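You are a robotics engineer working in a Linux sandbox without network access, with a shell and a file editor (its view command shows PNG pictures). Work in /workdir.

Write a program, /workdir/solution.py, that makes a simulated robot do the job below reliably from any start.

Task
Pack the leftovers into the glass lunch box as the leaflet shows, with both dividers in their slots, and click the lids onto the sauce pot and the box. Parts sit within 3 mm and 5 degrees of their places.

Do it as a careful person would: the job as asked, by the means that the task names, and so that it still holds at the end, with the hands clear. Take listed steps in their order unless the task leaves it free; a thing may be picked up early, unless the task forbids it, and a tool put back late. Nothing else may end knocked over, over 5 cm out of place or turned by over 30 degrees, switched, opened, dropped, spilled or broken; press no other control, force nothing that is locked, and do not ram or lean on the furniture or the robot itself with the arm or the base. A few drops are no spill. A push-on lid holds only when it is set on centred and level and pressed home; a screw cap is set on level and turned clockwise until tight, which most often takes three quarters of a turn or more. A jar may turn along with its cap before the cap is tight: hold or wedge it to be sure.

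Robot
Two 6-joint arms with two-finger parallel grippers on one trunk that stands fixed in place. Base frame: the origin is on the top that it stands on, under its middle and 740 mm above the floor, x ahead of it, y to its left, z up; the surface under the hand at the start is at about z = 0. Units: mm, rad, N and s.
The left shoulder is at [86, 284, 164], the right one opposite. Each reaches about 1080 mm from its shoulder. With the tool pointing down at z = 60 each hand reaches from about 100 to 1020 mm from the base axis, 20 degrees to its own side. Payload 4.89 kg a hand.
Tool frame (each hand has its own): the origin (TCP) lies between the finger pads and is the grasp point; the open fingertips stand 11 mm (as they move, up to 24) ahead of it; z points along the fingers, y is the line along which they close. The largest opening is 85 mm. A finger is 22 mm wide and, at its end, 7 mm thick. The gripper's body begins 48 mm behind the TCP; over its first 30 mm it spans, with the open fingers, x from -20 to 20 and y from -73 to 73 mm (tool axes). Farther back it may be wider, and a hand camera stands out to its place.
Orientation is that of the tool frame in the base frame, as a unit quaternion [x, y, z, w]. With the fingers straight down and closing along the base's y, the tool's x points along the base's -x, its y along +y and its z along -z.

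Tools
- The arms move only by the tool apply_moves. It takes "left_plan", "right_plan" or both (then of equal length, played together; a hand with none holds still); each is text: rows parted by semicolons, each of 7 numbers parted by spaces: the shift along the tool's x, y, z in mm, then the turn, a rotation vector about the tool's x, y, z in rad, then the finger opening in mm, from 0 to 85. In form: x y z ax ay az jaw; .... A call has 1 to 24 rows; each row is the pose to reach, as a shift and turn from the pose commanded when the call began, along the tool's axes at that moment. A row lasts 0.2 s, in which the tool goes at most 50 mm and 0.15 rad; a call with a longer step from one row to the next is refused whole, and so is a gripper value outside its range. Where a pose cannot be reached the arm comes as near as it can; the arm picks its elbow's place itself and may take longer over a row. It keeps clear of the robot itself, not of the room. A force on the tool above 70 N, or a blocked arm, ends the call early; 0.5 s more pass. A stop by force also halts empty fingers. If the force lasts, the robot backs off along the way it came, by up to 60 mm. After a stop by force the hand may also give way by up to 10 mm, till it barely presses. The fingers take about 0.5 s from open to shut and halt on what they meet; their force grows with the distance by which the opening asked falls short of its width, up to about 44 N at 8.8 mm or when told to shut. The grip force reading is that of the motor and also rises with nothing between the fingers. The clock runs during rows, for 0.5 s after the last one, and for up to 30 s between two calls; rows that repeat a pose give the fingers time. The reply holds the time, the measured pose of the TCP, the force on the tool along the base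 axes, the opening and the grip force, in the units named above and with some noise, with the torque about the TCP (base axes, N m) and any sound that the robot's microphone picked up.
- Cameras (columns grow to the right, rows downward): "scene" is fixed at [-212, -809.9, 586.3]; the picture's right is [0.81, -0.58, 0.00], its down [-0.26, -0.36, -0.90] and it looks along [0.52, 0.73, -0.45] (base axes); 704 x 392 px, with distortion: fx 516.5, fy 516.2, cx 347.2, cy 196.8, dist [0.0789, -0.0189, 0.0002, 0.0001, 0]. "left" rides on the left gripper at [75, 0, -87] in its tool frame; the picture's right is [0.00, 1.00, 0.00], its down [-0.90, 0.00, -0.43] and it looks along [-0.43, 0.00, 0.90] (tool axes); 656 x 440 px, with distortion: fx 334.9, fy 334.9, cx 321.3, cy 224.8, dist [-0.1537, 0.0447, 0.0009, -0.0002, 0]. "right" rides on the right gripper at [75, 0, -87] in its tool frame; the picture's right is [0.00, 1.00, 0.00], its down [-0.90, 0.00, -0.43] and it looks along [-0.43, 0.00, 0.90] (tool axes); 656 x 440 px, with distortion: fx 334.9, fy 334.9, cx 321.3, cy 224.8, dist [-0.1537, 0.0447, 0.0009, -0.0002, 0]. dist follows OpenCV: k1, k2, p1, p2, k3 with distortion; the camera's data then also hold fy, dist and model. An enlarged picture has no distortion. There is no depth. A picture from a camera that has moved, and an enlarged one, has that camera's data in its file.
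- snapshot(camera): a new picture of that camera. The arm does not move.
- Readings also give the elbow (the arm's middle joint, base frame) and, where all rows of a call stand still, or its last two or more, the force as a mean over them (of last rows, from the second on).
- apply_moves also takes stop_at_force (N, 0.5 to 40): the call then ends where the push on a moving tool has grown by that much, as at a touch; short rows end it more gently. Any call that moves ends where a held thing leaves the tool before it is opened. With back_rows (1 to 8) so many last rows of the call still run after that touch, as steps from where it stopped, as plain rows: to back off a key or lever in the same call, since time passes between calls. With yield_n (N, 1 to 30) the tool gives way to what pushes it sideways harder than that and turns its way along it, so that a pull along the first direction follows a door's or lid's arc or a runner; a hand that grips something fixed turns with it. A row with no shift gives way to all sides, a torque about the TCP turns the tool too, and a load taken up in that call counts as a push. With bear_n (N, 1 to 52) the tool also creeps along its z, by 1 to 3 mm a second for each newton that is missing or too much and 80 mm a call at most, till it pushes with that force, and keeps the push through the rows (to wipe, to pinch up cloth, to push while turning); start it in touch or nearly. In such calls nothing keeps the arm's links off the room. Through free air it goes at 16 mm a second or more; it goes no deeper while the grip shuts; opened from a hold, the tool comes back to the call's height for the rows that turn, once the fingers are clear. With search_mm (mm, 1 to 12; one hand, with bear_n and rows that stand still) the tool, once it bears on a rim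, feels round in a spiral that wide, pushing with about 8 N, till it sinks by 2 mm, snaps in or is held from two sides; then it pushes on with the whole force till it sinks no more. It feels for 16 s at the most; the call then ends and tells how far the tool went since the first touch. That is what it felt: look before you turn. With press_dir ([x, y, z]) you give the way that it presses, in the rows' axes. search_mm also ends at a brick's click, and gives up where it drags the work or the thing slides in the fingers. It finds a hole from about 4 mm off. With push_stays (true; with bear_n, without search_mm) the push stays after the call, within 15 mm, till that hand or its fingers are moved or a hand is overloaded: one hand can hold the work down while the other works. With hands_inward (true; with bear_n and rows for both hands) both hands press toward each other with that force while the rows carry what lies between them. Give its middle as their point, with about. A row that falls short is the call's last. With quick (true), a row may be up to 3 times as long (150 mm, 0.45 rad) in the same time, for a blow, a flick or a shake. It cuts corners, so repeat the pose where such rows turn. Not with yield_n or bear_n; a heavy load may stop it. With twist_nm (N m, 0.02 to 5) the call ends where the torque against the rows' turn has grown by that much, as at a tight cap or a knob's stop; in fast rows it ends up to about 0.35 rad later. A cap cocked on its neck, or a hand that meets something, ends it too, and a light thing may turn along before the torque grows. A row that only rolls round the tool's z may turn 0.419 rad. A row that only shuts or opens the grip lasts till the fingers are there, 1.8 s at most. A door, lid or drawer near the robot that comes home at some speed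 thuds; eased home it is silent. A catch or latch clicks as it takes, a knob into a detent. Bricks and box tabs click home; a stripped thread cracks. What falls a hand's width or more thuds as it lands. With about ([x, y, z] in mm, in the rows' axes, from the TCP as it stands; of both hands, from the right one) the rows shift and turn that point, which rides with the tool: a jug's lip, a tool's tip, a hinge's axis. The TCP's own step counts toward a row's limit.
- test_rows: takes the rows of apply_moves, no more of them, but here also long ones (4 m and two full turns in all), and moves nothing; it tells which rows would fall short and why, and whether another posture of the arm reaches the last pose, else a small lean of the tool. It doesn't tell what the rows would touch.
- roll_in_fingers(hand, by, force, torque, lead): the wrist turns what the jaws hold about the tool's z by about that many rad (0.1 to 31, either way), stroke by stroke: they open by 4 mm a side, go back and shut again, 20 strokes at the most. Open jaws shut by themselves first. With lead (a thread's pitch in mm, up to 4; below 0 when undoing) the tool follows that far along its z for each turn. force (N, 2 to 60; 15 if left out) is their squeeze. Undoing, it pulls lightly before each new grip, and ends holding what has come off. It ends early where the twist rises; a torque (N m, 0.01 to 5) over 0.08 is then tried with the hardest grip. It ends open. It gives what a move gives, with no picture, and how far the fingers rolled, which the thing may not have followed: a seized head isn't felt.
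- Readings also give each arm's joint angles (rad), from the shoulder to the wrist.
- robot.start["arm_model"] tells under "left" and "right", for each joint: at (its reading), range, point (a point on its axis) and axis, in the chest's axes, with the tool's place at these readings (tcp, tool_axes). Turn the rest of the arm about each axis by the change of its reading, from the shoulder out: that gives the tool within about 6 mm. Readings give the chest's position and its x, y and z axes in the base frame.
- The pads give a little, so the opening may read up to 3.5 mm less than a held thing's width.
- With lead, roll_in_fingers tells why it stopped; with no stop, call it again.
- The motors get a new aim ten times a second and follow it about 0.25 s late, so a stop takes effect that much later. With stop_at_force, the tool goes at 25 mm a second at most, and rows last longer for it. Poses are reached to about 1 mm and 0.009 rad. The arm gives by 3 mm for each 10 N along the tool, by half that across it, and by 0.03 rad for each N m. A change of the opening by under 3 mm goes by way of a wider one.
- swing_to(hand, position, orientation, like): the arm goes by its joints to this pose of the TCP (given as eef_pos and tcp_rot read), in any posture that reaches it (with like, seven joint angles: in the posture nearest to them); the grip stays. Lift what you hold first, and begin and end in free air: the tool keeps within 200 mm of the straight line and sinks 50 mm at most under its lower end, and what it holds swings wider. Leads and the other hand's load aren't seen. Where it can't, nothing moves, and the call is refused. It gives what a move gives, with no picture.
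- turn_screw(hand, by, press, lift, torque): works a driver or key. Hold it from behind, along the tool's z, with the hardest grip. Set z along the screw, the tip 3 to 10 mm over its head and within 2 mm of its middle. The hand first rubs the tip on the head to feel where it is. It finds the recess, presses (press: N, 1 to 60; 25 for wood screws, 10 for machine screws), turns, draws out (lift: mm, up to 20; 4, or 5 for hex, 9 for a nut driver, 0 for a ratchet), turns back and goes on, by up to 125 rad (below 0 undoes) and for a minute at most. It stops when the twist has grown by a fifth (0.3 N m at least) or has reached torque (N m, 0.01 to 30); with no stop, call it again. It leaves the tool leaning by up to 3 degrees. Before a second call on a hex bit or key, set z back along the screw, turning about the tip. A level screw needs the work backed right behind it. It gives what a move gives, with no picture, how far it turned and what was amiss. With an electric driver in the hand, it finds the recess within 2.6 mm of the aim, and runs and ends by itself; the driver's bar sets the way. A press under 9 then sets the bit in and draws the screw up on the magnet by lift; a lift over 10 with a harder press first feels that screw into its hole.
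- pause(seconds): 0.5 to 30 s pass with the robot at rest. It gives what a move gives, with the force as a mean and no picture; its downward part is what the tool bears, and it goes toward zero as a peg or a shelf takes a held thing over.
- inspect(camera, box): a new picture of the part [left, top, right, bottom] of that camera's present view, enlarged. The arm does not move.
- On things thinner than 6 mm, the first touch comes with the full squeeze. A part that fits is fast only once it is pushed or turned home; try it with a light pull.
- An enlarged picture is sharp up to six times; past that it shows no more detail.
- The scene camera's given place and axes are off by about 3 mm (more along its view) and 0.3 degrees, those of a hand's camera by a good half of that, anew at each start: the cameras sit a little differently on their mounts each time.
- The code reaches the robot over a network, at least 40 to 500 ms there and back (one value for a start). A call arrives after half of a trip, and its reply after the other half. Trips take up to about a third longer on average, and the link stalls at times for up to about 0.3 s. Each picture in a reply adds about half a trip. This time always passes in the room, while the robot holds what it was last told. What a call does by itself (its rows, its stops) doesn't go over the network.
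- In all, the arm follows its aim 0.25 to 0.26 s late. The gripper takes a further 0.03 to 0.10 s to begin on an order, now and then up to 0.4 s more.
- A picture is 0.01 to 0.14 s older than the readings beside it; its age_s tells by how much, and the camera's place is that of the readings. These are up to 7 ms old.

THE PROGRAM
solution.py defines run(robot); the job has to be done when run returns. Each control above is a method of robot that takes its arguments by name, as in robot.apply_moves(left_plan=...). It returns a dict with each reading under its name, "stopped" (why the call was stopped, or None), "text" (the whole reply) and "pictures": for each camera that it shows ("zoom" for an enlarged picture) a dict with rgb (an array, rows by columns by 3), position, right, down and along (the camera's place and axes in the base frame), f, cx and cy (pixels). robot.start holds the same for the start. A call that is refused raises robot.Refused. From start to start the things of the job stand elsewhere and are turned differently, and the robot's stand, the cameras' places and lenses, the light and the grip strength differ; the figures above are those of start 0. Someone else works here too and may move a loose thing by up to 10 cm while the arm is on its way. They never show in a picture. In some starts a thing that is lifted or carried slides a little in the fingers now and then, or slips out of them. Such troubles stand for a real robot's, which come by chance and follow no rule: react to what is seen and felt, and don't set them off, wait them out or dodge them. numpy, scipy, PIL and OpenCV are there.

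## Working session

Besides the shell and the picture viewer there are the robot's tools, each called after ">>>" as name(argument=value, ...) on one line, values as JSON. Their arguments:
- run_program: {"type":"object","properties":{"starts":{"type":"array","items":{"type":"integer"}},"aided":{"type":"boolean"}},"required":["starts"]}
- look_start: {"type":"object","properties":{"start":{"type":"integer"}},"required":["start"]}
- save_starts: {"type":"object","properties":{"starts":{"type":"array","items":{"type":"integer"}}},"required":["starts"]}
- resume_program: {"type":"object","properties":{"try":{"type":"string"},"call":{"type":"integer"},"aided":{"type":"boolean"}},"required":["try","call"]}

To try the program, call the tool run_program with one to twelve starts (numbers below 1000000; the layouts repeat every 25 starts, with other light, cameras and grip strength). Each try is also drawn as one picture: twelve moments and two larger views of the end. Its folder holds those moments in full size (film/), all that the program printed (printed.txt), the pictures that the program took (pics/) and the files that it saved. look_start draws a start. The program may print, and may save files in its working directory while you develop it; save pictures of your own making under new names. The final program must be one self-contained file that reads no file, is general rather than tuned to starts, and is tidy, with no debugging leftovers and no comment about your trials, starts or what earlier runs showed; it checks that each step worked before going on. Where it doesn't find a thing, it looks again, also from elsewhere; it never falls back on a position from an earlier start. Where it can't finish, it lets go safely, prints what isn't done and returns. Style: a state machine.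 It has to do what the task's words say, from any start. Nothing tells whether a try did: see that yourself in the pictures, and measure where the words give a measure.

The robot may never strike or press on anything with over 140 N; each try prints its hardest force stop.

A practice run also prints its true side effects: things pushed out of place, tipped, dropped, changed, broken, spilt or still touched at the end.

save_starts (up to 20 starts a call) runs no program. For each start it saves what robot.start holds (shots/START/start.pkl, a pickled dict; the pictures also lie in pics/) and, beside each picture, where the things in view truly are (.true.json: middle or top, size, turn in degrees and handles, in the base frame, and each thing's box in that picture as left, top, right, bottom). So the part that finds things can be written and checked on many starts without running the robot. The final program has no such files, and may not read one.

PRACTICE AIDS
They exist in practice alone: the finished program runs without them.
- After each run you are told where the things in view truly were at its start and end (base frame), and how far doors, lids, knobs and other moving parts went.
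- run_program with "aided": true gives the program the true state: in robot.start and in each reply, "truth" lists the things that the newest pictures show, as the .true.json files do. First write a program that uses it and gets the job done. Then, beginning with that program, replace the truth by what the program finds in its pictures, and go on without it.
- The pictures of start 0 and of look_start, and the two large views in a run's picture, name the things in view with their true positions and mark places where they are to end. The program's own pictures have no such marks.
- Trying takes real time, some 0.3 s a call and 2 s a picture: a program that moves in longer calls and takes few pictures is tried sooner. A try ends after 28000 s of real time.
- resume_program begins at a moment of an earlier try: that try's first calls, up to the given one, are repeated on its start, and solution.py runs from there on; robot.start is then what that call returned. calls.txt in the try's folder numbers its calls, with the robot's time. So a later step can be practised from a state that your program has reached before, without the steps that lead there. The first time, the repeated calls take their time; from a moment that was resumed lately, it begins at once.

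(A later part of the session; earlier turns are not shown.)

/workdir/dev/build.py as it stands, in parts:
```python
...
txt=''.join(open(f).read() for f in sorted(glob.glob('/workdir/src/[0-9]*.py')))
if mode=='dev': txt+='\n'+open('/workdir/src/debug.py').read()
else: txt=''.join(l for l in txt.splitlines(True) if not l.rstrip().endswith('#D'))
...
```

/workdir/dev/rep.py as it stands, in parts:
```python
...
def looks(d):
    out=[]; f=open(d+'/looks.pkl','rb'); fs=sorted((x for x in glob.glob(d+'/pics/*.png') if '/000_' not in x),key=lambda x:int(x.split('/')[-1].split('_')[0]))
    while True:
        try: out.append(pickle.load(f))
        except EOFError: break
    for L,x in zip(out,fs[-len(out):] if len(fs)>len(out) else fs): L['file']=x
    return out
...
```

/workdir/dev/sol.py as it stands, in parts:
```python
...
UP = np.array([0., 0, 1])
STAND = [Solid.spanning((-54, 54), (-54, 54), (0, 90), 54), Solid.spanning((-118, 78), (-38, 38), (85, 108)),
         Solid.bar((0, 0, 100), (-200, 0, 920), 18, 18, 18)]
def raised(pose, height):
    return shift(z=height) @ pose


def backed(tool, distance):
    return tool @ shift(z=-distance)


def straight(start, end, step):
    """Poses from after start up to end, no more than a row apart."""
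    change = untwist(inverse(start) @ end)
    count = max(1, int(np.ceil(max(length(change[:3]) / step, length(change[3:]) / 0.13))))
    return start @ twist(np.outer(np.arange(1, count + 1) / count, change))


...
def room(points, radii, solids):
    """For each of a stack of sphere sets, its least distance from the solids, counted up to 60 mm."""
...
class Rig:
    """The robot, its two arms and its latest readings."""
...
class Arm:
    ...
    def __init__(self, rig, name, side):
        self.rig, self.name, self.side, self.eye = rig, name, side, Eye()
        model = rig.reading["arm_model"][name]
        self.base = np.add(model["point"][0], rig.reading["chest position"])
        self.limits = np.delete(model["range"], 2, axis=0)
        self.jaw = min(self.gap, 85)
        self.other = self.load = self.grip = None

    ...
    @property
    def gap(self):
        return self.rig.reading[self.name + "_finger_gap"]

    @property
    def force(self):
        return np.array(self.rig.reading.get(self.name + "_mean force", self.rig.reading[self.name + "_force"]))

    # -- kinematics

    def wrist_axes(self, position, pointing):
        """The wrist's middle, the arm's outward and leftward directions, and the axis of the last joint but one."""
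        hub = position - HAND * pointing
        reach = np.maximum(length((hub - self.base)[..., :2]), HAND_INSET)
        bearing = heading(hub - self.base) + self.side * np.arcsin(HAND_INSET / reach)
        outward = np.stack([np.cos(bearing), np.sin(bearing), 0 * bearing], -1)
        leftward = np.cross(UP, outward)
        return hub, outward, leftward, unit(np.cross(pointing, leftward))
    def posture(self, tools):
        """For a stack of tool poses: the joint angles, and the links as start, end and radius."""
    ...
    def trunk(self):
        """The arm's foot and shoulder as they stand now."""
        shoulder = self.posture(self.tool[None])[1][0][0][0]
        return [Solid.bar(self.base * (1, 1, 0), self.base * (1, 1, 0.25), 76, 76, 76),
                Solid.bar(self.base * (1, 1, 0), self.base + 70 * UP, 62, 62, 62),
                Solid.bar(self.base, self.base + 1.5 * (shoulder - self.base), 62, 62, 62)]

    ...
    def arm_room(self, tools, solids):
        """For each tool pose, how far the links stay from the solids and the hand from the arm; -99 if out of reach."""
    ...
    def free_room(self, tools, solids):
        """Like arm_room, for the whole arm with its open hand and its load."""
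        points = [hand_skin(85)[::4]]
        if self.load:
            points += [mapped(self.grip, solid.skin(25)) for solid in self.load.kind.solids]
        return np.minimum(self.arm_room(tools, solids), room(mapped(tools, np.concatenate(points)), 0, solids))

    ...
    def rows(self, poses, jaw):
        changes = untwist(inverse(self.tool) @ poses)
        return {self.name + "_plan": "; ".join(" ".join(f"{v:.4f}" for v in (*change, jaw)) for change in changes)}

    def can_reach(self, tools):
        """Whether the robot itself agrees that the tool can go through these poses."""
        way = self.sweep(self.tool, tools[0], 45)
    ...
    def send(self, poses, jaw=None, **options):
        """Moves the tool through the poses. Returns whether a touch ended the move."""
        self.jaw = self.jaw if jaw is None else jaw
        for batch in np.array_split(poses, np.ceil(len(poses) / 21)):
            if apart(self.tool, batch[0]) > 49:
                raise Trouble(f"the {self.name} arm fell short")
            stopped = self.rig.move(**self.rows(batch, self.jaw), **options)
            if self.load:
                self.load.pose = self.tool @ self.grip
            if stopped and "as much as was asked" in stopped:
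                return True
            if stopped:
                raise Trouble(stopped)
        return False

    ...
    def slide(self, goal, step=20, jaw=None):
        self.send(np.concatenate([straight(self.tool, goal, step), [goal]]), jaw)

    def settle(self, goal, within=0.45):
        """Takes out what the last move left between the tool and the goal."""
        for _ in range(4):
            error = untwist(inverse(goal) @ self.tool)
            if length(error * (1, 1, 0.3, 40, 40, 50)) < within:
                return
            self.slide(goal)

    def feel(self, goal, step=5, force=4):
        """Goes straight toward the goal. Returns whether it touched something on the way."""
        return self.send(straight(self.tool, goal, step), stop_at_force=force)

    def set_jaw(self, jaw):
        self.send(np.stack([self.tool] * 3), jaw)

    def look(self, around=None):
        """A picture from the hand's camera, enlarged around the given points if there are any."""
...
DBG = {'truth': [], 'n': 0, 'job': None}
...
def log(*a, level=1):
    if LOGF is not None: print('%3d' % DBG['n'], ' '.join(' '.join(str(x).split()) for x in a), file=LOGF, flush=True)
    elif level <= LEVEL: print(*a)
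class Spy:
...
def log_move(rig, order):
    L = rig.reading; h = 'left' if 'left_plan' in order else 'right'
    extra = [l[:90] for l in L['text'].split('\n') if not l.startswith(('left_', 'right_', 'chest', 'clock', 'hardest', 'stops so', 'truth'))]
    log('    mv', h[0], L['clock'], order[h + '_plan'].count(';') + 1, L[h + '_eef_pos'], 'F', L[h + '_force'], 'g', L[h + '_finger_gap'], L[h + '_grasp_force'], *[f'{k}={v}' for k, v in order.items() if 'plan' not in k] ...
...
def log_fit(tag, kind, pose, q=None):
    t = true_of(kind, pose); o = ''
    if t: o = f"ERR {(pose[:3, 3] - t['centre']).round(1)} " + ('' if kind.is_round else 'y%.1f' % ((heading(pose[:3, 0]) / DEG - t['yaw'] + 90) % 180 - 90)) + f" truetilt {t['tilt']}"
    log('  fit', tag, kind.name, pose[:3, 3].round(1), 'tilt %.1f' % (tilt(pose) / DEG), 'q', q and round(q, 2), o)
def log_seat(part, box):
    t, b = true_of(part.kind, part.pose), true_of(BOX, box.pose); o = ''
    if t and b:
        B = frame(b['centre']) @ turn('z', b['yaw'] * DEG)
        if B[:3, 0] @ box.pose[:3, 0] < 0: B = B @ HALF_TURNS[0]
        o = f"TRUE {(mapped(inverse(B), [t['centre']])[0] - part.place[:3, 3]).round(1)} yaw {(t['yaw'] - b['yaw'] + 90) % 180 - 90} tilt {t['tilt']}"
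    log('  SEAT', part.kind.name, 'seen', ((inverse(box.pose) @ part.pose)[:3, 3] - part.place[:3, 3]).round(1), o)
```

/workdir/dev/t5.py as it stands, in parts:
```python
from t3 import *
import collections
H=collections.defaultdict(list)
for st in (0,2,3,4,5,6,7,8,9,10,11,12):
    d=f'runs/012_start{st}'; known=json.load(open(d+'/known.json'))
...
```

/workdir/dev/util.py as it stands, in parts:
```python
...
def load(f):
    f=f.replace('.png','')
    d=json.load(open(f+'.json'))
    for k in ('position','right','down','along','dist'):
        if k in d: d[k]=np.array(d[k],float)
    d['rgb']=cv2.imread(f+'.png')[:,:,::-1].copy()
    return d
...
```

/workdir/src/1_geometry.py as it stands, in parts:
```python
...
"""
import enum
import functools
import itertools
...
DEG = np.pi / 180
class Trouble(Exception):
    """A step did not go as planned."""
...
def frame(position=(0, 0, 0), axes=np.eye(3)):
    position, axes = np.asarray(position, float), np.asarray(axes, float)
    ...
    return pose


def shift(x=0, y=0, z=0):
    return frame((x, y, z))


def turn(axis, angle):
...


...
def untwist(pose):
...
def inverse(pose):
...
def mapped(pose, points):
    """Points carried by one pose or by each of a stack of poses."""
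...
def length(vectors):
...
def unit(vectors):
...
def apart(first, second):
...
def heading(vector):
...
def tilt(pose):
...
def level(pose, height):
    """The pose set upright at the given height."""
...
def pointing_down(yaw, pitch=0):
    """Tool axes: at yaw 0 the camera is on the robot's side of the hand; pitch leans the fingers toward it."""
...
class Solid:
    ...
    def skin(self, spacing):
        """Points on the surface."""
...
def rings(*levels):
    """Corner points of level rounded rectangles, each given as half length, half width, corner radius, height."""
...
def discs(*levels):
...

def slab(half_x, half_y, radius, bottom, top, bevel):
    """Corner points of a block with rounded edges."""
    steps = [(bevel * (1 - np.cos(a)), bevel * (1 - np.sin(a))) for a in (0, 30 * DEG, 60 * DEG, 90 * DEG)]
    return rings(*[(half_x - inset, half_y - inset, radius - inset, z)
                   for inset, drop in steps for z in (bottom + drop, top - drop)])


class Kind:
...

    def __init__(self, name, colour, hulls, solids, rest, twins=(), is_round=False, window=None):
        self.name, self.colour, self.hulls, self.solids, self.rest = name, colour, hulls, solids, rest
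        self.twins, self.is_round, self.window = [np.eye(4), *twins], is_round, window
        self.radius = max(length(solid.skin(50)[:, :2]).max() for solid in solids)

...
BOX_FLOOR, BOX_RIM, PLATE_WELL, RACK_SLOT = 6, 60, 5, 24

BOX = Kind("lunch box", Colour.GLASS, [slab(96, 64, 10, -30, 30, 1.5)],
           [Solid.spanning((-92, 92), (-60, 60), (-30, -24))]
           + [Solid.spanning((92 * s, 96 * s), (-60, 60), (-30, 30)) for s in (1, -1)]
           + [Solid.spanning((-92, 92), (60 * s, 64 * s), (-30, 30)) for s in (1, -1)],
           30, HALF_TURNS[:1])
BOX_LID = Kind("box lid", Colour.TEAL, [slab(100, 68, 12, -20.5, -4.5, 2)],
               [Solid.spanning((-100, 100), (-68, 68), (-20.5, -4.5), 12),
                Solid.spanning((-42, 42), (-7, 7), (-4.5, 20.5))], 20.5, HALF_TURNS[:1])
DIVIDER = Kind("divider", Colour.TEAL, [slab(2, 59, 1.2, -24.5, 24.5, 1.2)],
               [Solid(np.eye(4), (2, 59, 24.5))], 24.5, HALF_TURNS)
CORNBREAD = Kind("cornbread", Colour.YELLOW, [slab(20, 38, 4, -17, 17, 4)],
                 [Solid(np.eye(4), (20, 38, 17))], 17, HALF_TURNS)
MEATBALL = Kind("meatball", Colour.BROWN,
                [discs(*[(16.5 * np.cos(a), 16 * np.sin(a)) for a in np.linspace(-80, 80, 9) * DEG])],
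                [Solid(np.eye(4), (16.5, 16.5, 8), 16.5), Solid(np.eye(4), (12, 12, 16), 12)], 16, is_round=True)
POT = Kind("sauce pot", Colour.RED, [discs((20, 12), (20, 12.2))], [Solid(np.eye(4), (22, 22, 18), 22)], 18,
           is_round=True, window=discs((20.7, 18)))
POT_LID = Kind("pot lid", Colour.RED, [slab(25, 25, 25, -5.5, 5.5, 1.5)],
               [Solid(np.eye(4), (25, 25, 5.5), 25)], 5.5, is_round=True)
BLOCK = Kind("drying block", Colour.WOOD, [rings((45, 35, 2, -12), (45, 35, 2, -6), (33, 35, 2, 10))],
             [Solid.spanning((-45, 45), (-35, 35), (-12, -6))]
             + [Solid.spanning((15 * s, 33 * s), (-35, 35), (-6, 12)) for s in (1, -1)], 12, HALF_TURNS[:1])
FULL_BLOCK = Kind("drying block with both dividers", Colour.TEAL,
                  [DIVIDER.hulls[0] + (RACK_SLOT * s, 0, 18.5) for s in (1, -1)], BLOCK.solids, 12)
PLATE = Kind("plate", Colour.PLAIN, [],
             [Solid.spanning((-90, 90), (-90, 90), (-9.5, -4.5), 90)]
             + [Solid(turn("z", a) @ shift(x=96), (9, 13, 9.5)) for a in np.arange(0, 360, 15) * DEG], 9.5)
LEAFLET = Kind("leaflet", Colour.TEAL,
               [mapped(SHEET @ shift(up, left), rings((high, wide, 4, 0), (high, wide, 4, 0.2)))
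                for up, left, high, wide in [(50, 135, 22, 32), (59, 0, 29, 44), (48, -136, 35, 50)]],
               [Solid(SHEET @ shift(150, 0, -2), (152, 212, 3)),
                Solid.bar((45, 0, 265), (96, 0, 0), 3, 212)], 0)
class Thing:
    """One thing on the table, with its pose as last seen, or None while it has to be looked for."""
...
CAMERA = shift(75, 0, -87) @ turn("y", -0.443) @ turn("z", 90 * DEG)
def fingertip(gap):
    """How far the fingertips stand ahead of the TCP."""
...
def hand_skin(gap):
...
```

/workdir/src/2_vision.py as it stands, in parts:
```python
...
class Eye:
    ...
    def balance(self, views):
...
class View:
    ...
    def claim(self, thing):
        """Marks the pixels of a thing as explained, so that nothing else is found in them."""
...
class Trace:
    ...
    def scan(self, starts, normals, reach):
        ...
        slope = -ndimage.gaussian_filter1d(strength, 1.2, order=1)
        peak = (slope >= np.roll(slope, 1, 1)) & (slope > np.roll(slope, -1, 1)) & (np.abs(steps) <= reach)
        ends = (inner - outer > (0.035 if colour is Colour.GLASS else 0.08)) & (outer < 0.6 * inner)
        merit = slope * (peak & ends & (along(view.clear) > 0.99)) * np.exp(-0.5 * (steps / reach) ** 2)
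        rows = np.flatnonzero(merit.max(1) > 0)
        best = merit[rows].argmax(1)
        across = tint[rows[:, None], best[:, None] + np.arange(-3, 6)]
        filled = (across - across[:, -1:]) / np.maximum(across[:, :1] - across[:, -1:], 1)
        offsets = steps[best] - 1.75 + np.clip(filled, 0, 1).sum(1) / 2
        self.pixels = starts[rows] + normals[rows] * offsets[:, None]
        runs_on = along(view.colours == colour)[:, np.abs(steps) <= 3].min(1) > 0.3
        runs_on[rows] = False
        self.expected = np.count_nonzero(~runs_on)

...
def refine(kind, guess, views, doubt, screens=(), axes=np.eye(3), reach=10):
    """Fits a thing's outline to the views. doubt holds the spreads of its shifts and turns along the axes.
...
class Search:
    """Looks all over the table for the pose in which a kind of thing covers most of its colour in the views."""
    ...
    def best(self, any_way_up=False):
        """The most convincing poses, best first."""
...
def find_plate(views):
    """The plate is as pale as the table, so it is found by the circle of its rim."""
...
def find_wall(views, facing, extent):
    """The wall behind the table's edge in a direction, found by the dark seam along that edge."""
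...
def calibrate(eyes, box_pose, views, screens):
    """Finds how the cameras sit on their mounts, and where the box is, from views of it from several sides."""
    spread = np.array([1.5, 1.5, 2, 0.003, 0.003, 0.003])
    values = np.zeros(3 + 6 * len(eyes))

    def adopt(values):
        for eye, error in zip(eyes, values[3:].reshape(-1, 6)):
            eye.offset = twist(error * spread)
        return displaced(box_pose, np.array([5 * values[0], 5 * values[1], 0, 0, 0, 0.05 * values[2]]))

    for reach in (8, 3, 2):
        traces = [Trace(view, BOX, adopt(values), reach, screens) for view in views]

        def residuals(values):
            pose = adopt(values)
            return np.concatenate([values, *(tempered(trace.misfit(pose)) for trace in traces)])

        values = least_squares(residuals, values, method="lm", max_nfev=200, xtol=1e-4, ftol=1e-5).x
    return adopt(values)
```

```bash
cd /workdir && python3 - <<'E'
f='src/1_geometry.py'; s=open(f).read()
s=s.replace('''def slab(half_x, half_y, radius, bottom, top, bevel):
    """Corner points of a block with rounded edges."""
    steps = [(bevel * (1 - np.cos(a)), bevel * (1 - np.sin(a))) for a in (0, 30 * DEG, 60 * DEG, 90 * DEG)]
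    return rings(*[(half_x - inset, half_y - inset, radius - inset, z)
                   for inset, drop in steps for z in (bottom + drop, top - drop)])
''','''def slab(half_x, half_y, radius, heights, bevels):
    """Corner points of a block with rounded edges; heights and bevels are those of its bottom and top."""
    steps = [(bevel * (1 - np.cos(angle)), height + way * bevel * (1 - np.sin(angle)))
             for height, bevel, way in zip(heights, bevels, (1, -1)) for angle in np.linspace(0, np.pi / 2, 4)]
    return rings(*[(half_x - inset, half_y - inset, radius - inset, z) for inset, z in steps])
''')
s=s.replace("slab(96, 64, 10, -30, 30, 1.5)","slab(96, 64, 12, (-30, 30), (5, 1.8))").replace("slab(100, 68, 12, -20.5, -4.5, 2)","slab(100, 68, 15.5, (-20.5, -6.5), (3, 2.3))")
s=s.replace("(-20.5, -4.5), 12)","(-20.5, -6.5), 15)").replace("(-4.5, 20.5)","(-6.5, 20.5)")
s=s.replace("slab(2, 59, 1.2, -24.5, 24.5, 1.2)","slab(2, 58.8, 1.2, (-24.5, 24.5), (1.2, 1.2))").replace("slab(20, 38, 4, -17, 17, 4)","slab(20, 38, 4, (-17, 17), (4, 4))")
s=s.replace("(16.5 * np.cos(a), 16 * np.sin(a))","(16.5 * np.cos(a), 15.7 * np.sin(a))").replace("discs((20, 12), (20, 12.2))","discs((20.3, 12), (20.3, 12.2))").replace("discs((20.7, 18))","discs((20.2, 18.2))")
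s=s.replace("slab(25, 25, 25, -5.5, 5.5, 1.5)","slab(25, 25, 25, (-5.5, 5.5), (0.8, 0.8))")
s=s.replace("    def __init__(self, name, colour, hulls, solids, rest, twins=(), is_round=False, window=None):","    def __init__(self, name, colour, hulls, solids, rest, twins=(), is_round=False, window=None):")
s=s.replace("        self.twins, self.is_round, self.window = [np.eye(4), *twins], is_round, window\n","        self.is_round, self.window = is_round, window\n        self.twins = turn(\"z\", np.arange(0, 360, 10) * DEG) if is_round else np.stack([np.eye(4), *twins])\n")
s=s.replace("import enum\n","import collections\nimport enum\n")
open(f,'w').write(s)
f='src/2_vision.py'; s=open(f).read()
s=s.replace("steps[best] - 1.75","steps[best] - 1.9").replace("[1.5, 1.5, 2, 0.003, 0.003, 0.003]","[1.4, 1.4, 2.8, 0.0025, 0.0025, 0.0025]")
open(f,'w').write(s)
f='src/3_motion.py'; s=open(f).read()
s=s.replace('''        changes = untwist(inverse(self.tool) @ poses)
        return''','''        changes = untwist(inverse(self.tool) @ poses)
        for before, spin in zip(changes[:, 3:], changes[1:, 3:]):
            if length(spin - before) > np.pi:
                spin -= 2 * np.pi * unit(spin)
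        return''')
open(f,'w').write(s)
f='src/debug.py'; s=open(f).read()
s=s.replace("'stops so', 'truth'","'stops so', 'truth', 'left joints', 'right joints'")
open(f,'w').write(s)
E
cat > src/4_scene.py <<'E'
# ---------------------------------------------------------------------------------------------- the table and the plan

BAY, SLOT, BALL_PITCH = 62.5, 31, 38.5
CARRY_HEIGHT = BOX_RIM + 12
AGREEMENT = 0.6


class Part(Thing):
    """A thing to be packed. place is where the leaflet wants it and seat where it was last seen, in the box's frame."""

    def __init__(self, kind, x, y=0, bottom=BOX_FLOOR):
        super().__init__(kind)
        self.place, self.seat = shift(x, y, bottom + kind.rest - BOX.rest), None
        self.packed = self.clicked = False
        self.corrections = 0

    def error(self):
        """How far, and at what angle, it sits from its place."""
        if self.kind.is_round:
            return apart(self.seat, self.place), tilt(self.seat)
        return apart(self.seat, self.place), length(untwist(self.seat @ self.kind.twins)[:, 3:]).min()


class Scene:
    """What is known about the things on the table."""

    def __init__(self):
        self.leaflet, self.plate, self.block, self.box = (Thing(kind) for kind in (LEAFLET, PLATE, BLOCK, BOX))
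        self.dividers = [Part(DIVIDER, x) for x in (-SLOT, SLOT)]
        self.meatballs = [Part(MEATBALL, -BAY, y) for y in (-BALL_PITCH, BALL_PITCH, 0)]
        self.cornbread, self.pot = Part(CORNBREAD, 0), Part(POT, BAY)
        self.pot_lid, self.box_lid = Part(POT_LID, BAY, bottom=34.5), Part(BOX_LID, 0, bottom=49)
        self.parts = [*self.dividers, *self.meatballs, self.cornbread, self.pot, self.pot_lid, self.box_lid]
        self.things = [self.leaflet, self.plate, self.block, self.box, *self.parts]
        self.walls = {}

    def solids(self, *without):
        return [solid for thing in self.things if thing not in without for solid in thing.solids()]

    def obstacles(self, *without):
        return self.solids(*without) + STAND + list(self.walls.values())

    def support(self, pose):
        """The height of the surface under a pose."""
        for thing, height in ((self.box, BOX_FLOOR), (self.plate, PLATE_WELL), (self.block, BOX_FLOOR)):
            if thing.pose is not None and thing.solids()[0].distance(np.array([*pose[:2, 3], 2])) < 0:
                return height
        return 0

    def put(self, thing, pose):
        thing.pose = pose
        if thing is self.box:
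            for part in self.parts:
                if part.seat is not None:
                    part.pose = pose @ part.seat

    def track(self, thing, views, doubt=(5, 5, 0, 0, 0, 0.1), reach=10):
        """Updates a thing's pose from views that show it about where it was. Returns whether they do."""
        doubt = np.multiply(doubt, (1, 1, 1, 1, 1, not thing.kind.is_round))
        pose, agreement = refine(thing.kind, thing.pose, views, doubt, self.solids(thing), reach=reach)
        log_fit('track', thing.kind, pose, agreement)  #D
        if agreement and agreement > AGREEMENT:
            self.put(thing, pose)
            return True
        return False

    def find(self, thing, views):
        """Searches the views for a thing. Returns its pose or None."""
        poses = Search(thing.kind, views).best(thing.fallen and thing.kind is not MEATBALL)
        return poses[0] if poses else None

    def survey(self, views):
        """Finds everything anew, big things first, since their pixels might pass for smaller ones."""
        for view in views:
            view.unclaimed = view.clear.copy()
        for part in self.parts:
            if not part.packed:
                part.pose = part.seat = None
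        for thing in [self.leaflet, self.box_lid, self.box, *(part for part in self.parts if part.packed),
                      *self.dividers, self.cornbread, self.block, self.pot_lid, self.pot, *self.meatballs]:
            if thing is self.dividers[0] and not any(divider.packed or divider.fallen for divider in self.dividers):
                self.find_full_block(views)
            elif thing.pose is None or thing not in self.parts:
                self.locate(thing, views)
            if thing.pose is not None and thing is not self.box:
                for view in views:
                    view.claim(thing)
        plate = find_plate(views)
        self.plate.pose = self.plate.pose if plate is None else plate
        for name, facing, extent in (("left", 90 * DEG, (-650, -150)), ("far", 0, (-500, 500))):
            wall = find_wall(views, facing, extent)
            if wall:
                self.walls[name] = wall
        for part in self.parts:
            if part.pose is not None and not part.packed and not part.fallen:
                part.pose = level(part.pose, self.support(part.pose) + part.kind.rest)
                self.track(part, views, reach=6)
        for t in self.things: t.pose is not None and log_fit('survey', t.kind, t.pose)  #D

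    def locate(self, thing, views):
        pose = self.find(thing, views)
        if pose is not None and thing is self.box:
            pot_end = (0.1, -1, 0) if self.box.pose is None else self.box.pose[:3, 0]
            pose = max(pose @ BOX.twins, key=lambda twin: twin[:3, 0] @ pot_end)
            pose = refine(BOX, pose, views, (5, 5, 0, 0, 0, 0.1), self.solids(thing))[0]
        if pose is not None:
            self.put(thing, pose)

    def find_full_block(self, views):
        for pose in Search(FULL_BLOCK, views).best()[:1]:
            self.block.pose = pose
            for divider, x in zip(self.dividers, (RACK_SLOT, -RACK_SLOT)):
                divider.pose = level(pose @ shift(x), BOX_FLOOR + DIVIDER.rest)


Hold = collections.namedtuple("Hold", "tool width opening cost")
Grasp = collections.namedtuple("Grasp", "arm twin hold cost")


def holds(part):
    """The ways to hold a part, cheapest first; tool is the tool's pose in the part's frame."""
    kind, found = part.kind, []

    def add(point, yaw, width, depth, pitches=(0,), cost=0, stance=np.eye(4), edge=0):
        for pitch, (spare, extra) in itertools.product(pitches, ((16, 0), (6, 30))):
            reach = shift(edge * np.sign(pitch), 0, depth - fingertip(width))
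            tool = stance @ frame(point) @ pointing_down(yaw * DEG, pitch * DEG) @ reach
            found.append(Hold(tool, width, min(width + spare, 85), cost + extra + 1.5 * abs(pitch)))

    leans = (0, 15, -15, 30, -30, 45, -45)
    if kind is DIVIDER:
        for along in (0, 25, -25):
            add((0, along, 12.5), 90, 4, 9, leans[:5], abs(along))
        for along in (36, -36):
            add((0, along, 0), 90, 49, 1.3, cost=50, stance=turn("y", 90 * DEG))
    elif kind is MEATBALL:
        add((0, 0, 0), 0, 33, 6 if part.place[1, 3] else 4.5, leans)
        add((0, 0, 0), 0, 33, -1, cost=150)
    elif kind is CORNBREAD:
        add((0, 0, 8), 0, 76, 6, leans)
        add((0, 0, 4), 90, 40, 8, leans, cost=20)
        add((0, 0, 8), 90, 34, 6, cost=50, stance=turn("y", 90 * DEG))
    elif kind is POT:
        add((0, 0, 8), 0, 43, 6.4, leans)
    elif kind is POT_LID:
        add((0, 0, -3.8), 0, 50, 0)
        add((0, 0, -1.5), 0, 50, 0, leans[1:5], edge=-6)
        add((0, 0, -3.8), 0, 50, 0, cost=50, stance=turn("x", np.pi))
    else:
        for along in (0, 18, -18):
            add((along, 0, 13.5), 0, 14, 9.5, leans[:5], 3 * abs(along))
    return sorted(found, key=lambda hold: hold.cost)


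def hand_room(tools, opening, solids):
    points = mapped(tools, hand_skin(opening))
    return np.where(points[..., 2].min(1) > 0, room(points, 0, solids), -1)


def shortfall(value, ample, least):
    """A cost that grows from 0 to 1 as the value falls from ample to least, and is infinite below."""
    return np.where(value < least, np.inf, np.clip((ample - value) / (ample - least), 0, 1))


def approach_cost(arm, tools, opening, solids, way, least):
    """What it costs to bring the hand to each tool pose from the given offsets of it; infinite where it can't."""
    solids = solids + arm.other.solids() * arm.other.watching
    stations = [tools] + [frame(tools[:, :3, 3] + offset, tools[:, :3, :3]) for offset in way]
    cost = 40 * shortfall(np.min([arm.arm_room(poses, solids) for poses in (stations[0], stations[-1])], 0), 45, 10)
    fine = np.isfinite(cost)
    if fine.any():
        cost[fine] += 40 * shortfall(np.min([hand_room(poses[fine], opening, solids) for poses in stations], 0),
                                     least + 7, least)
    return cost


def landing(scene, arm, part, grip, width):
    """Where in the box's frame to let go of a part held with that grip, and what that costs."""
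    place, spins, drops = part.place, (0, 180), (0,)
    if part is scene.pot_lid and not part.clicked:
        place = shift(*scene.pot.seat[:2, 3], place[2, 3])
    if part.kind is MEATBALL:
        drops = range(0, 12)
        if place[1, 3]:
            place = shift(place[0, 3], np.sign(place[1, 3]) * 25, place[2, 3])
        else:
            spins = [half + way * angle for half in (0, 180) for way in (1, -1) for angle in range(42, 58, 3)]
    options = list(itertools.product(spins, drops))
    poses = np.stack([raised(place, drop) @ turn("z", spin * DEG) for spin, drop in options])
    tools = scene.box.pose @ poses @ inverse(grip)
    solids = scene.obstacles(part, *[scene.pot] * (part is scene.pot_lid))
    cost = approach_cost(arm, tools, width + 3, solids, np.outer((8, 20, 70), UP), -1)
    rolls = arm.posture(tools)[0][:, 5]
    cost += np.array(options)[:, 1] + 1.5 * np.abs(rolls - arm.roll(arm.tool)) * (arm.load is part)
    return poses[cost.argmin()], cost.min()


def grasps(scene, arms, part, dice):
    """The feasible ways to pick a part up, cheapest first. dice varies the order after a failure."""
    found, solids = [], scene.obstacles(part, *[scene.pot] * part.clicked)
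    for hold, arm in itertools.product(holds(part), arms):
        if len(found) >= 8 and hold.cost > found[7].cost:
            break
        tools = part.pose @ part.kind.twins @ hold.tool
        way = [-distance * tools[:, :3, 2] for distance in (12, 25, 50, HOVER)]
        cost = approach_cost(arm, tools, hold.opening, solids, way, -0.5 if part.seat is not None else 1)
        if np.isfinite(cost).any():
            direct = landing(scene, arm, part, inverse(hold.tool), hold.width)[1]
            cost += hold.cost + min(direct, 120) + length(part.pose[:3, 3] - arm.base) / 25
            cost += 3 * np.abs(arm.posture(tools)[0][:, 5] - arm.roll(arm.tool) / 2) + 6 * arm.watching
            cost += dice(len(cost))
            found += [Grasp(arm, part.kind.twins[index], hold, cost[index])
                      for index in np.argsort(cost)[:3] if np.isfinite(cost[index])]
            found.sort(key=lambda grasp: grasp.cost)
    return found


def free_spot(scene, arm):
    """A tool pose that stands the arm's load on a clear and handy part of the table, or None."""
    part, solids = arm.load, scene.obstacles(arm.load)
    spots = np.array(list(itertools.product(range(160, 560, 20), range(-420, 421, 20), [part.kind.rest])), float)
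    poses = (frame(spots)[:, None] @ turn("z", np.arange(0, 360, 45) * DEG)).reshape(-1, 4, 4)
    outline = np.concatenate([solid.skin(20) for solid in part.kind.solids])
    cost = 60 * shortfall(room(mapped(poses, outline), 0, solids + arm.trunk()), 45, 10) + apart(poses, part.pose) / 15
    poses, cost = poses[np.argsort(cost)[:400]], np.sort(cost)[:400]
    tools, upright = poses @ inverse(arm.grip), poses @ holds(part)[0].tool
    cost += 40 * shortfall(np.max([each.arm_room(upright, solids) for each in (arm, arm.other)], 0), 55, 30)
    cost += approach_cost(arm, tools, 85, solids, [CARRY_HEIGHT * UP], 3)
    return tools[cost.argmin()] if np.isfinite(cost.min()) else None


def viewpoints(arm, target, distance, solids, angle=12 * DEG):
    """Clear upright tool poses from which the camera sees the target at that angle from straight above."""
    sight = shift(*(distance * np.array([np.sin(angle), 0, -np.cos(angle)]) - CAMERA[:3, 3]))
    tools = frame(target[:3, 3]) @ pointing_down(heading(target[:3, 0]) + np.arange(0, 360, 15) * DEG) @ sight
    return tools[arm.free_room(tools, solids + arm.other.solids()) > 20]


def watch_post(scene, arm):
    """Where an idle hand waits: out of the other's way, with the box in its camera's view."""
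    box = scene.box.pose[:3, 3]
    spots = np.array(list(itertools.product((340, 400, 460), arm.side * np.arange(240, 441, 20), [330])), float)
    tools = frame(spots) @ pointing_down(heading(box - spots), -10 * DEG)
    cost = 300 * shortfall(arm.free_room(tools, scene.obstacles()), 50, 15)
    return tools[np.argmin(cost + np.abs(arm.side * (spots[:, 1] - box[1]) - 370) + np.abs(spots[:, 0] - 400) / 3)]


E
sed -i 's/^CARRY_HEIGHT = BOX_RIM + 12/CARRY_HEIGHT, HOVER = BOX_RIM + 12, 100/' src/4_scene.py
sed -i 's/        self.other = self.load = self.grip = None/        self.other = self.load = self.grip = self.width = None\n        self.watching = False/' src/3_motion.py
sed -i 's/^        self.jaw = self.jaw if jaw is None else jaw/        self.jaw, self.watching = self.jaw if jaw is None else jaw, False/' src/3_motion.py
cat > src/5_job.py <<'E'
# ---------------------------------------------------------------------------------------------- the state machine

SURVEY_POSTS = [(340, 300, 0.5), (400, 80, 0.5), (400, 80, 0), (400, 300, 0)]
FURTHER_POSTS = [(300, 140, 0.75), (520, 300, 0.3)]
SURVEY_HEIGHT = 430
PUSH_REACH, PUSH_HEIGHT = 26.8, 16.5
MOST_SETBACKS, MOST_CORRECTIONS = 14, 4


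class State(enum.Enum):
    SURVEY = enum.auto()
    CALIBRATE = enum.auto()
    CHOOSE = enum.auto()
    PICK = enum.auto()
    SET_ASIDE = enum.auto()
    CARRY = enum.auto()
    SET_IN = enum.auto()
    CLICK = enum.auto()
    CHECK = enum.auto()
    NUDGE = enum.auto()
    REVIEW = enum.auto()
    RECOVER = enum.auto()
    FINISH = enum.auto()
    END = enum.auto()


class Job:
    """Each state is the method of its name, which returns the next state. Trouble leads to RECOVER."""

    def __init__(self, robot):
        self.robot, self.rig, self.scene = robot, Rig(robot), Scene()
        self.arm, self.part, self.landing = self.rig.arms[0], None, None
        self.overview, self.calibrated, self.reviewed = [], False, False
        self.setbacks, self.dice = [], np.random.default_rng(0)
        DBG['job'] = self  #D

    def run(self):
        state = State.SURVEY
        while state is not State.END:
            log('STATE', state.name, self.part and self.part.kind.name, self.rig.reading['clock'])  #D
            try:
                state = getattr(self, state.name.lower())()
            except (Trouble, self.robot.Refused) as trouble:
                log('TROUBLE', trouble)  #D
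                self.setbacks.append((self.part, str(trouble)))
                state = State.RECOVER if len(self.setbacks) < MOST_SETBACKS else State.FINISH

    # -- states

    def survey(self):
        """Looks over the whole table with both hands, and from further places if something is missing."""
        scene, self.overview = self.scene, []
        for arm in self.rig.arms:
            if not scene.walls:
                arm.slide(raised(arm.tool, max(0, 360 - arm.tool[2, 3])), 40)
                arm.travel(shift(400, arm.side * 300, SURVEY_HEIGHT) @ pointing_down(0), STAND, 85)
        for posts in (SURVEY_POSTS, FURTHER_POSTS):
            for arm in (self.arm, self.arm.other):
                for x, y, pitch in posts:
                    arm.travel(shift(x, arm.side * y, SURVEY_HEIGHT) @ pointing_down(0, pitch), scene.obstacles(), 85)
                    self.overview.append(arm.look())
                if not self.calibrated and posts is SURVEY_POSTS:
                    arm.eye.balance(self.overview[-len(posts):])
            scene.survey(self.overview)
            missing = [thing for thing in (scene.leaflet, scene.box, *scene.parts) if thing.pose is None]
            if not missing:
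                return State.CHOOSE if self.calibrated else State.CALIBRATE
        raise Trouble(f"the {missing[0].kind.name} is not to be seen")

    def calibrate(self):
        """Looks at the box from several sides with each hand to learn how the cameras sit."""
        scene, views = self.scene, []
        for arm in self.rig.arms:
            self.work_with(arm)
            tools = viewpoints(arm, scene.box.pose, 250, scene.obstacles(), 20 * DEG)
            if len(tools) < 3:
                raise Trouble("there is no room to look at the box")
            rolls = arm.posture(tools)[0][:, 5]
            for roll in (-2.1, 0, 2.1):
                arm.travel(tools[np.abs(rolls - roll).argmin()], scene.obstacles())
                views.append(arm.look())
        solids = scene.solids(scene.box)
        scene.box.pose = calibrate([arm.eye for arm in self.rig.arms], scene.box.pose, views + self.overview, solids)
        log('  eyes', [(untwist(a.eye.offset) * [1, 1, 1, 1e3, 1e3, 1e3]).round(1) for a in self.rig.arms])  #D
        for view in views:
            pose, agreement = refine(BOX, scene.box.pose, [view], (5, 5, 0, 0, 0, 0.1), solids, reach=5)
            if not agreement or agreement < AGREEMENT or apart(pose, scene.box.pose) > 1.5:
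                raise Trouble("the views of the box disagree")
        scene.survey(self.overview)
        self.calibrated = True
        return State.CHOOSE

    def choose(self):
        """Takes up the leaflet's next step."""
        self.part = next((part for part in self.scene.parts if not part.packed), None)
        if self.part is None:
            return State.FINISH
        if self.part is self.scene.box_lid and not self.reviewed:
            return State.REVIEW
        return State.PICK if self.part.seat is None else State.CHECK

    def pick(self):
        """Grips the part, looking again on the way down in case it has been moved."""
        part, scene = self.part, self.scene
        grasp = self.plan_grasp()
        arm, hold = grasp.arm, grasp.hold
        log('  grasp', arm.name, 'cost %.0f/%.0f' % (grasp.cost, hold.cost), 'open', hold.opening, 'tilt %.0f' % (180 - tilt(hold.tool) / DEG))  #D
        part.pose = planned = part.pose @ grasp.twin
        self.work_with(arm)
        arm.travel(backed(part.pose @ hold.tool, HOVER), scene.obstacles(), hold.opening)
        self.sight(part)
        if apart(part.pose, planned) > 6:
            return State.PICK
        if part.seat is None:
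            arm.slide(backed(part.pose @ hold.tool, 38))
            self.sight(part)
        arm.settle(backed(part.pose @ hold.tool, 38 if part.seat is None else 45))
        if arm.feel(part.pose @ hold.tool) and apart(arm.tool, part.pose @ hold.tool) > 3:
            raise Trouble(f"the fingers met something beside the {part.kind.name}")
        arm.settle(part.pose @ hold.tool, 0.8)
        self.grip(arm, part, hold.width)
        if part.seat is not None and part.error()[0] < 8 and part.kind in (MEATBALL, CORNBREAD, POT) or part.clicked:
            self.landing = landing(scene, arm, part, arm.grip, arm.width)[0]
            return State.SET_IN
        part.seat = None
        arm.slide(raised(arm.tool, 25), 8)
        arm.slide(raised(arm.tool, CARRY_HEIGHT - self.underside(part)))
        return State.CARRY

    def carry(self):
        """Brings the part over its place and measures there how it is held and where the box is."""
        arm, part, scene = self.arm, self.part, self.scene
        self.landing, cost = landing(scene, arm, part, arm.grip, arm.width)
        if not np.isfinite(cost):
            return State.SET_ASIDE
        arm.travel(self.over_landing(CARRY_HEIGHT), scene.obstacles(part))
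        views = self.measure_grip(mapped(scene.box.pose, BOX.hulls[0]))
        if not scene.track(scene.box, views, (2, 2, 0, 0, 0, 0.03)):
            raise Trouble("the box is not where it was")
        self.landing, cost = landing(scene, arm, part, arm.grip, arm.width)
        log('  landing', self.landing[:3, 3] - part.place[:3, 3], round(heading(self.landing[:3, 0]) / DEG), round(cost, 1))  #D
        if not np.isfinite(cost):
            return State.SET_ASIDE
        if length(untwist(inverse(arm.tool) @ self.over_landing(CARRY_HEIGHT))[3:]) > 0.3:
            arm.travel(self.over_landing(CARRY_HEIGHT), scene.obstacles(part))
        arm.settle(self.over_landing(BOX_RIM + 5))
        return State.SET_IN

    def set_in(self):
        """Lowers the part into its place by feel."""
        arm, part = self.arm, self.part
        goal = self.scene.box.pose @ self.landing @ inverse(arm.grip)
        lid = part.kind in (POT_LID, BOX_LID) and not part.clicked
        near = raised(goal, 6 if lid else 3)
        if arm.feel(near, force=9 if part.kind is DIVIDER else 4) and arm.tool[2, 3] > near[2, 3] + 1:
            raise Trouble(f"the {part.kind.name} met something on its way in")
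        if part.kind is not DIVIDER:
            arm.settle(near)
        if part.kind is MEATBALL:
            arm.feel(goal, 1, 3)
        elif not arm.feel(raised(goal, -8), 1, 10 if part.kind is DIVIDER else 3):
            raise Trouble(f"the {part.kind.name} found nothing to rest on")
        log('  touch at', (arm.tool[:3, 3] - goal[:3, 3]).round(1))  #D
        if lid:
            return State.CLICK
        self.release(arm)
        return State.CHECK

    def click(self):
        """Presses a lid home: with the fingers that hold it, and if that fails, with their tips."""
        arm, part = self.arm, self.part
        force, travel = (20, 9) if part.kind is POT_LID else (36, 24)
        self.rig.sounds = ""
        arm.feel(raised(arm.tool, -travel), 1.2, force)
        self.ease_off(arm)
        self.release(arm)
        part.pose = self.scene.box.pose @ self.landing
        if "snap" not in self.rig.sounds:
            top = raised(part.pose, part.kind.rest + fingertip(0)) @ pointing_down(0)
            arm.slide(raised(top, 12), jaw=0)
            arm.settle(raised(top, 12))
            arm.feel(raised(top, -14), 1.5, force + 4)
            arm.slide(raised(top, 50))
        part.clicked = "snap" in self.rig.sounds
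        return State.CHECK

    def check(self):
        """Looks at how the part sits, and decides whether to correct that."""
        part = self.part
        self.inspect([part])
        distance, angle = part.error()
        loose = part.kind in (POT_LID, BOX_LID) and not part.clicked
        if not loose and distance < 1.6 and angle < 2.5 * DEG:
            part.packed = True
        elif part.corrections < MOST_CORRECTIONS and part.kind is MEATBALL and self.push() is not None:
            return State.NUDGE
        elif not loose and distance < (2.1 if part.kind in (CORNBREAD, POT) else 2.7) and angle < 4 * DEG:
            part.packed = True
        elif part.corrections < MOST_CORRECTIONS and grasps(self.scene, self.rig.arms, part, np.zeros):
            part.corrections += 1
            return State.PICK
        elif not loose and distance < 4 and angle < 6 * DEG:
            part.packed = True
        else:
            return State.FINISH
        return State.CHOOSE

    def nudge(self):
        """Pushes an outer meatball to its place, where the fingers have no room to hold it."""
        arm, (start, end) = self.arm, self.push()
        self.part.corrections += 1
        arm.travel(raised(start, 55), self.scene.obstacles(), 0)
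        arm.set_jaw(0)
        arm.settle(raised(start, 55))
        if arm.feel(start) and apart(arm.tool, start) > 2:
            raise Trouble("the fingers met something beside the meatball")
        arm.settle(start)
        arm.feel(end, 1.5, 8)
        log('  pushed to', (inverse(end) @ arm.tool)[:3, 3].round(1))  #D
        clear = frame(end[:3, 3] + 4.5 * unit(start[:3, 3] - end[:3, 3]), end[:3, :3])
        arm.send(np.concatenate([straight(arm.tool, clear, 2), [clear], straight(clear, raised(clear, 55), 15)]))
        self.part.pose = self.scene.box.pose @ self.part.place
        return State.CHECK

    def review(self):
        """Checks once more all that is packed, before the lid hides it."""
        scene, self.reviewed = self.scene, True
        for group in (scene.meatballs, [scene.cornbread, *scene.dividers]):
            self.inspect(group)
            for part in group:
                distance, angle = part.error()
                part.packed = distance < 2.7 and angle < 4 * DEG
        return State.CHOOSE

    def set_aside(self):
        """Stands the part on a clear spot, from where it can be picked up better."""
        self.put_down(self.arm)
        return State.PICK

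    def recover(self):
        """Backs away from the trouble, and starts the step again from what is then seen and felt."""
        for arm in self.rig.arms:
            if arm.load and not arm.holding():
                for part in self.scene.parts:
                    part.fallen |= part.kind is arm.load.kind and not part.packed
                arm.load.pose = arm.load = None
            if arm.tool[2, 3] < 120:
                arm.slide(raised(arm.tool, 130 - arm.tool[2, 3]), 12)
        if self.arm.load:
            return State.CARRY
        return State.SURVEY

    def finish(self):
        """Lets go, takes the hands away and says what is not done."""
        for arm in self.rig.arms:
            try:
                if arm.load:
                    self.put_down(arm)
                if self.calibrated:
                    self.park(arm)
            except (Trouble, self.robot.Refused) as trouble:
                print(f"The {arm.name} hand could not be taken away: {trouble}")
        undone = [part.kind.name for part in self.scene.parts if not part.packed]
        if undone:
            print("Not done:", ", ".join(undone) + ".", *(f"Last trouble: {why}." for _, why in self.setbacks[-1:]))
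        for part in self.scene.parts:
            if part.packed and part.error()[0] > 3:
                print(f"Not done well: a {part.kind.name} sits {part.error()[0]:.1f} mm from its place.")
        print('setbacks', [(p and p.kind.name, w[-50:]) for p, w in self.setbacks], self.rig.reading.get('hardest press of base, trunk or arm so far'))  #D
        return State.END

    # -- steps that several states share

    def park(self, arm):
        if not arm.watching:
            arm.travel(watch_post(self.scene, arm), self.scene.obstacles(arm.other.load), 85)
            arm.watching = True

    def work_with(self, arm):
        self.park(arm.other)
        self.arm = arm

    def plan_grasp(self):
        part = self.part
        failures = sum(failed is part for failed, _ in self.setbacks)
        for grasp in grasps(self.scene, self.rig.arms, part, lambda count: self.dice.uniform(0, 12 * failures, count)):
            tool = part.pose @ grasp.twin @ grasp.hold.tool
            self.work_with(grasp.arm)
            if grasp.arm.can_reach(np.stack([backed(tool, HOVER), tool, raised(tool, CARRY_HEIGHT)])):
                return grasp
        raise Trouble(f"no hand can get at the {part.kind.name}")

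    def sight(self, part):
        """Measures where the part is with the working hand's camera, from a second place if the first won't do."""
        arm = self.arm
        if not self.scene.track(part, [arm.look()]):
            arm.slide(raised(arm.tool @ shift(x=-35), 25))
            if not self.scene.track(part, [arm.look()], reach=14):
                raise Trouble(f"the {part.kind.name} is not where it was")

    def grip(self, arm, part, width):
        arm.set_jaw(max(0, width - (7 if part.kind in (MEATBALL, CORNBREAD) else 9.5)))
        arm.width = width
        if not arm.holding():
            arm.set_jaw(min(arm.gap + 8, 85))
            raise Trouble(f"the fingers missed the {part.kind.name}")
        arm.load, arm.grip = part, inverse(arm.tool) @ part.pose
        arm.grip[1, 3] = 0

    def measure_grip(self, also=np.zeros((0, 3))):
        """Sees with both cameras how the part lies in the fingers, in which it may have slid. Returns the views."""
        arm, part = self.arm, self.part
        views = [arm.look(), arm.other.look(np.concatenate([mapped(part.pose, part.kind.hulls[0]), also]))]
        swing = 0 if part.kind is MEATBALL else 1
        doubt = (3, 0.4, 4, 0.01 * swing, 0.06 * swing, 0.01 * swing * (not part.kind.is_round))
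        pose, agreement = refine(part.kind, part.pose, views, doubt, self.scene.solids(part), arm.tool[:3, :3])
        log_fit('held', part.kind, pose, agreement)  #D
        log('  slid', (untwist(inverse(arm.tool) @ pose @ inverse(arm.grip) @ frame(arm.grip[:3, 3])) - [*arm.grip[:3, 3], 0, 0, 0]).round(3))  #D
        if not agreement or agreement < AGREEMENT:
            raise Trouble(f"the {part.kind.name} is not seen in the fingers")
        part.pose, arm.grip = pose, inverse(arm.tool) @ pose
        return views

    def over_landing(self, height):
        """The tool pose that holds the part over its landing, with its underside at that height."""
        pose = self.scene.box.pose @ self.landing
        return raised(pose, height + self.part.kind.rest - pose[2, 3]) @ inverse(self.arm.grip)

    @staticmethod
    def underside(part):
        return min(solid.skin(50)[:, 2].min() for solid in part.solids())

    @staticmethod
    def ease_off(arm):
        """Lets the arm's spring relax, so that the fingers don't jump as they open."""
        if arm.force[2] > 6:
            arm.slide(raised(arm.tool, 0.3 * (arm.force[2] - 3)), 3)

    def release(self, arm):
        part, arm.load = arm.load, None
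        self.ease_off(arm)
        arm.set_jaw(min(arm.width + (4.5 if part.kind is MEATBALL else 8), 85))
        part.seat = inverse(self.scene.box.pose) @ part.pose
        arm.slide(raised(arm.tool, 50), 10)

    def put_down(self, arm):
        part, tool = arm.load, free_spot(self.scene, arm)
        if tool is None:
            raise Trouble(f"there is no room to put the {part.kind.name} down")
        arm.travel(raised(tool, CARRY_HEIGHT), self.scene.obstacles(part))
        arm.feel(raised(tool, 6)) or arm.feel(raised(tool, -10), 1, 3)
        self.release(arm)
        part.pose, part.seat = level(part.pose, part.kind.rest), None

    def inspect(self, parts):
        """Looks down into the box and measures how the parts sit in it."""
        arm, scene = self.arm, self.scene
        target = frame(np.mean([part.pose[:3, 3] for part in parts], 0), scene.box.pose[:3, :3])
        whole = scene.box_lid in parts
        tools = viewpoints(arm, target, 240 if whole else 205, scene.obstacles(), (20 if whole else 11) * DEG)
        if not len(tools):
            raise Trouble("there is no room to look into the box")
        toward_box = np.sum(tools[:, :3, 0] * (scene.box.pose[:3, 3] - target[:3, 3]), -1)
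        cost = np.abs(arm.posture(tools)[0][:, 5] - arm.roll(arm.tool)) + toward_box / 60
        for tool in tools[np.argsort(cost)[::6][:3]]:
            arm.travel(tool, scene.obstacles(), 85)
            views = [arm.look()] + [arm.other.look(mapped(scene.box.pose, BOX.hulls[0])) for _ in range(whole)]
            poses = [part.pose for part in parts]
            found = scene.track(scene.box, views, (2, 2, 0, 0, 0, 0.03)) or whole
            for part, pose in zip(parts, poses):
                part.pose = pose if whole else level(pose, (scene.box.pose @ part.place)[2, 3])
                found = found and scene.track(part, views, (4, 4, 3 * whole, 0.02 * whole, 0.02 * whole, 0.06), 8)
                part.seat = inverse(scene.box.pose) @ part.pose
                log_seat(part, scene.box)  #D
            if found:
                return
        for part in parts:
            part.packed, part.fallen = False, True
        raise Trouble(f"the {parts[0].kind.name} is not seen in its place")


def run(robot):
    robot = Spy(robot)  #D
    Job(robot).run()
E
python3 - <<'E'
f='/workdir/src/3_motion.py'; s=open(f).read()
s=s.replace('''    # -- kinematics
''','''    def holding(self):
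        """Whether the fingers stand on something as wide as they were meant to grip."""
        return max(self.jaw + 1, self.width - 5.5) < self.gap < self.width + 4

    # -- kinematics
''')
open(f,'w').write(s)
E
python3 dev/build.py dev && python3 dev/build.py dev dev/sol.py && python3 -m pyflakes solution.py 2>/dev/null; grep -h "gap [0-9]\.[0-9] " runs/012_start*/printed.txt | grep divider | head -20 | cut -c1-90
```

```text
divider closed [ 1. -0. 28.] -90 0 gap 3.9 39.8  
divider 0 [ 1. -0. 29.] 90 0 gap 3.9 39.4  
divider 1 [ 0.  0. 28.] -90 0 gap 3.9 39.9  
divider 2 [ 1.  0. 28.] -90 0 gap 3.9 40.2  
divider 3 [ 0. -1. 28.] 90 0 gap 3.9 39.9  
divider 4 [ 0.  0. 28.] -90 0 gap 3.9 39.5  
divider 5 [ 1. -0. 28.] 90 0 gap 3.9 39.8  
divider 6 [-0.  0. 29.] -90 0 gap 3.9 40.1  
divider closed [-0. -0. 27.] 90 0 gap 4.2 21.2  
divider 0 [-0.  0. 28.] -90 0 gap 4.2 20.9  
divider 1 [-0. -0. 27.] 90 0 gap 4.2 21.5  
divider 2 [-0. -0. 27.] -90 0 gap 4.2 21.2  
divider 3 [-0. -0. 27.] 90 0 gap 4.2 21.3  
divider 4 [-1.  0. 27.] 90 0 gap 4.2 21.3  
divider 5 [ 0. -0. 27.] -90 0 gap 4.2 20.7  
divider 6 [-0.  0. 27.] -90 0 gap 4.2 21.5  
divider closed [-1. -1. 27.] 90 0 gap 3.9 37.2  
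divider 0 [-1. -1. 27.] 90 0 gap 3.9 38.4  
divider 1 [-1. -0. 27.] 90 0 gap 3.9 37.9  
divider 2 [-0.  0. 28.] -89 0 gap 3.9 37.5  
```

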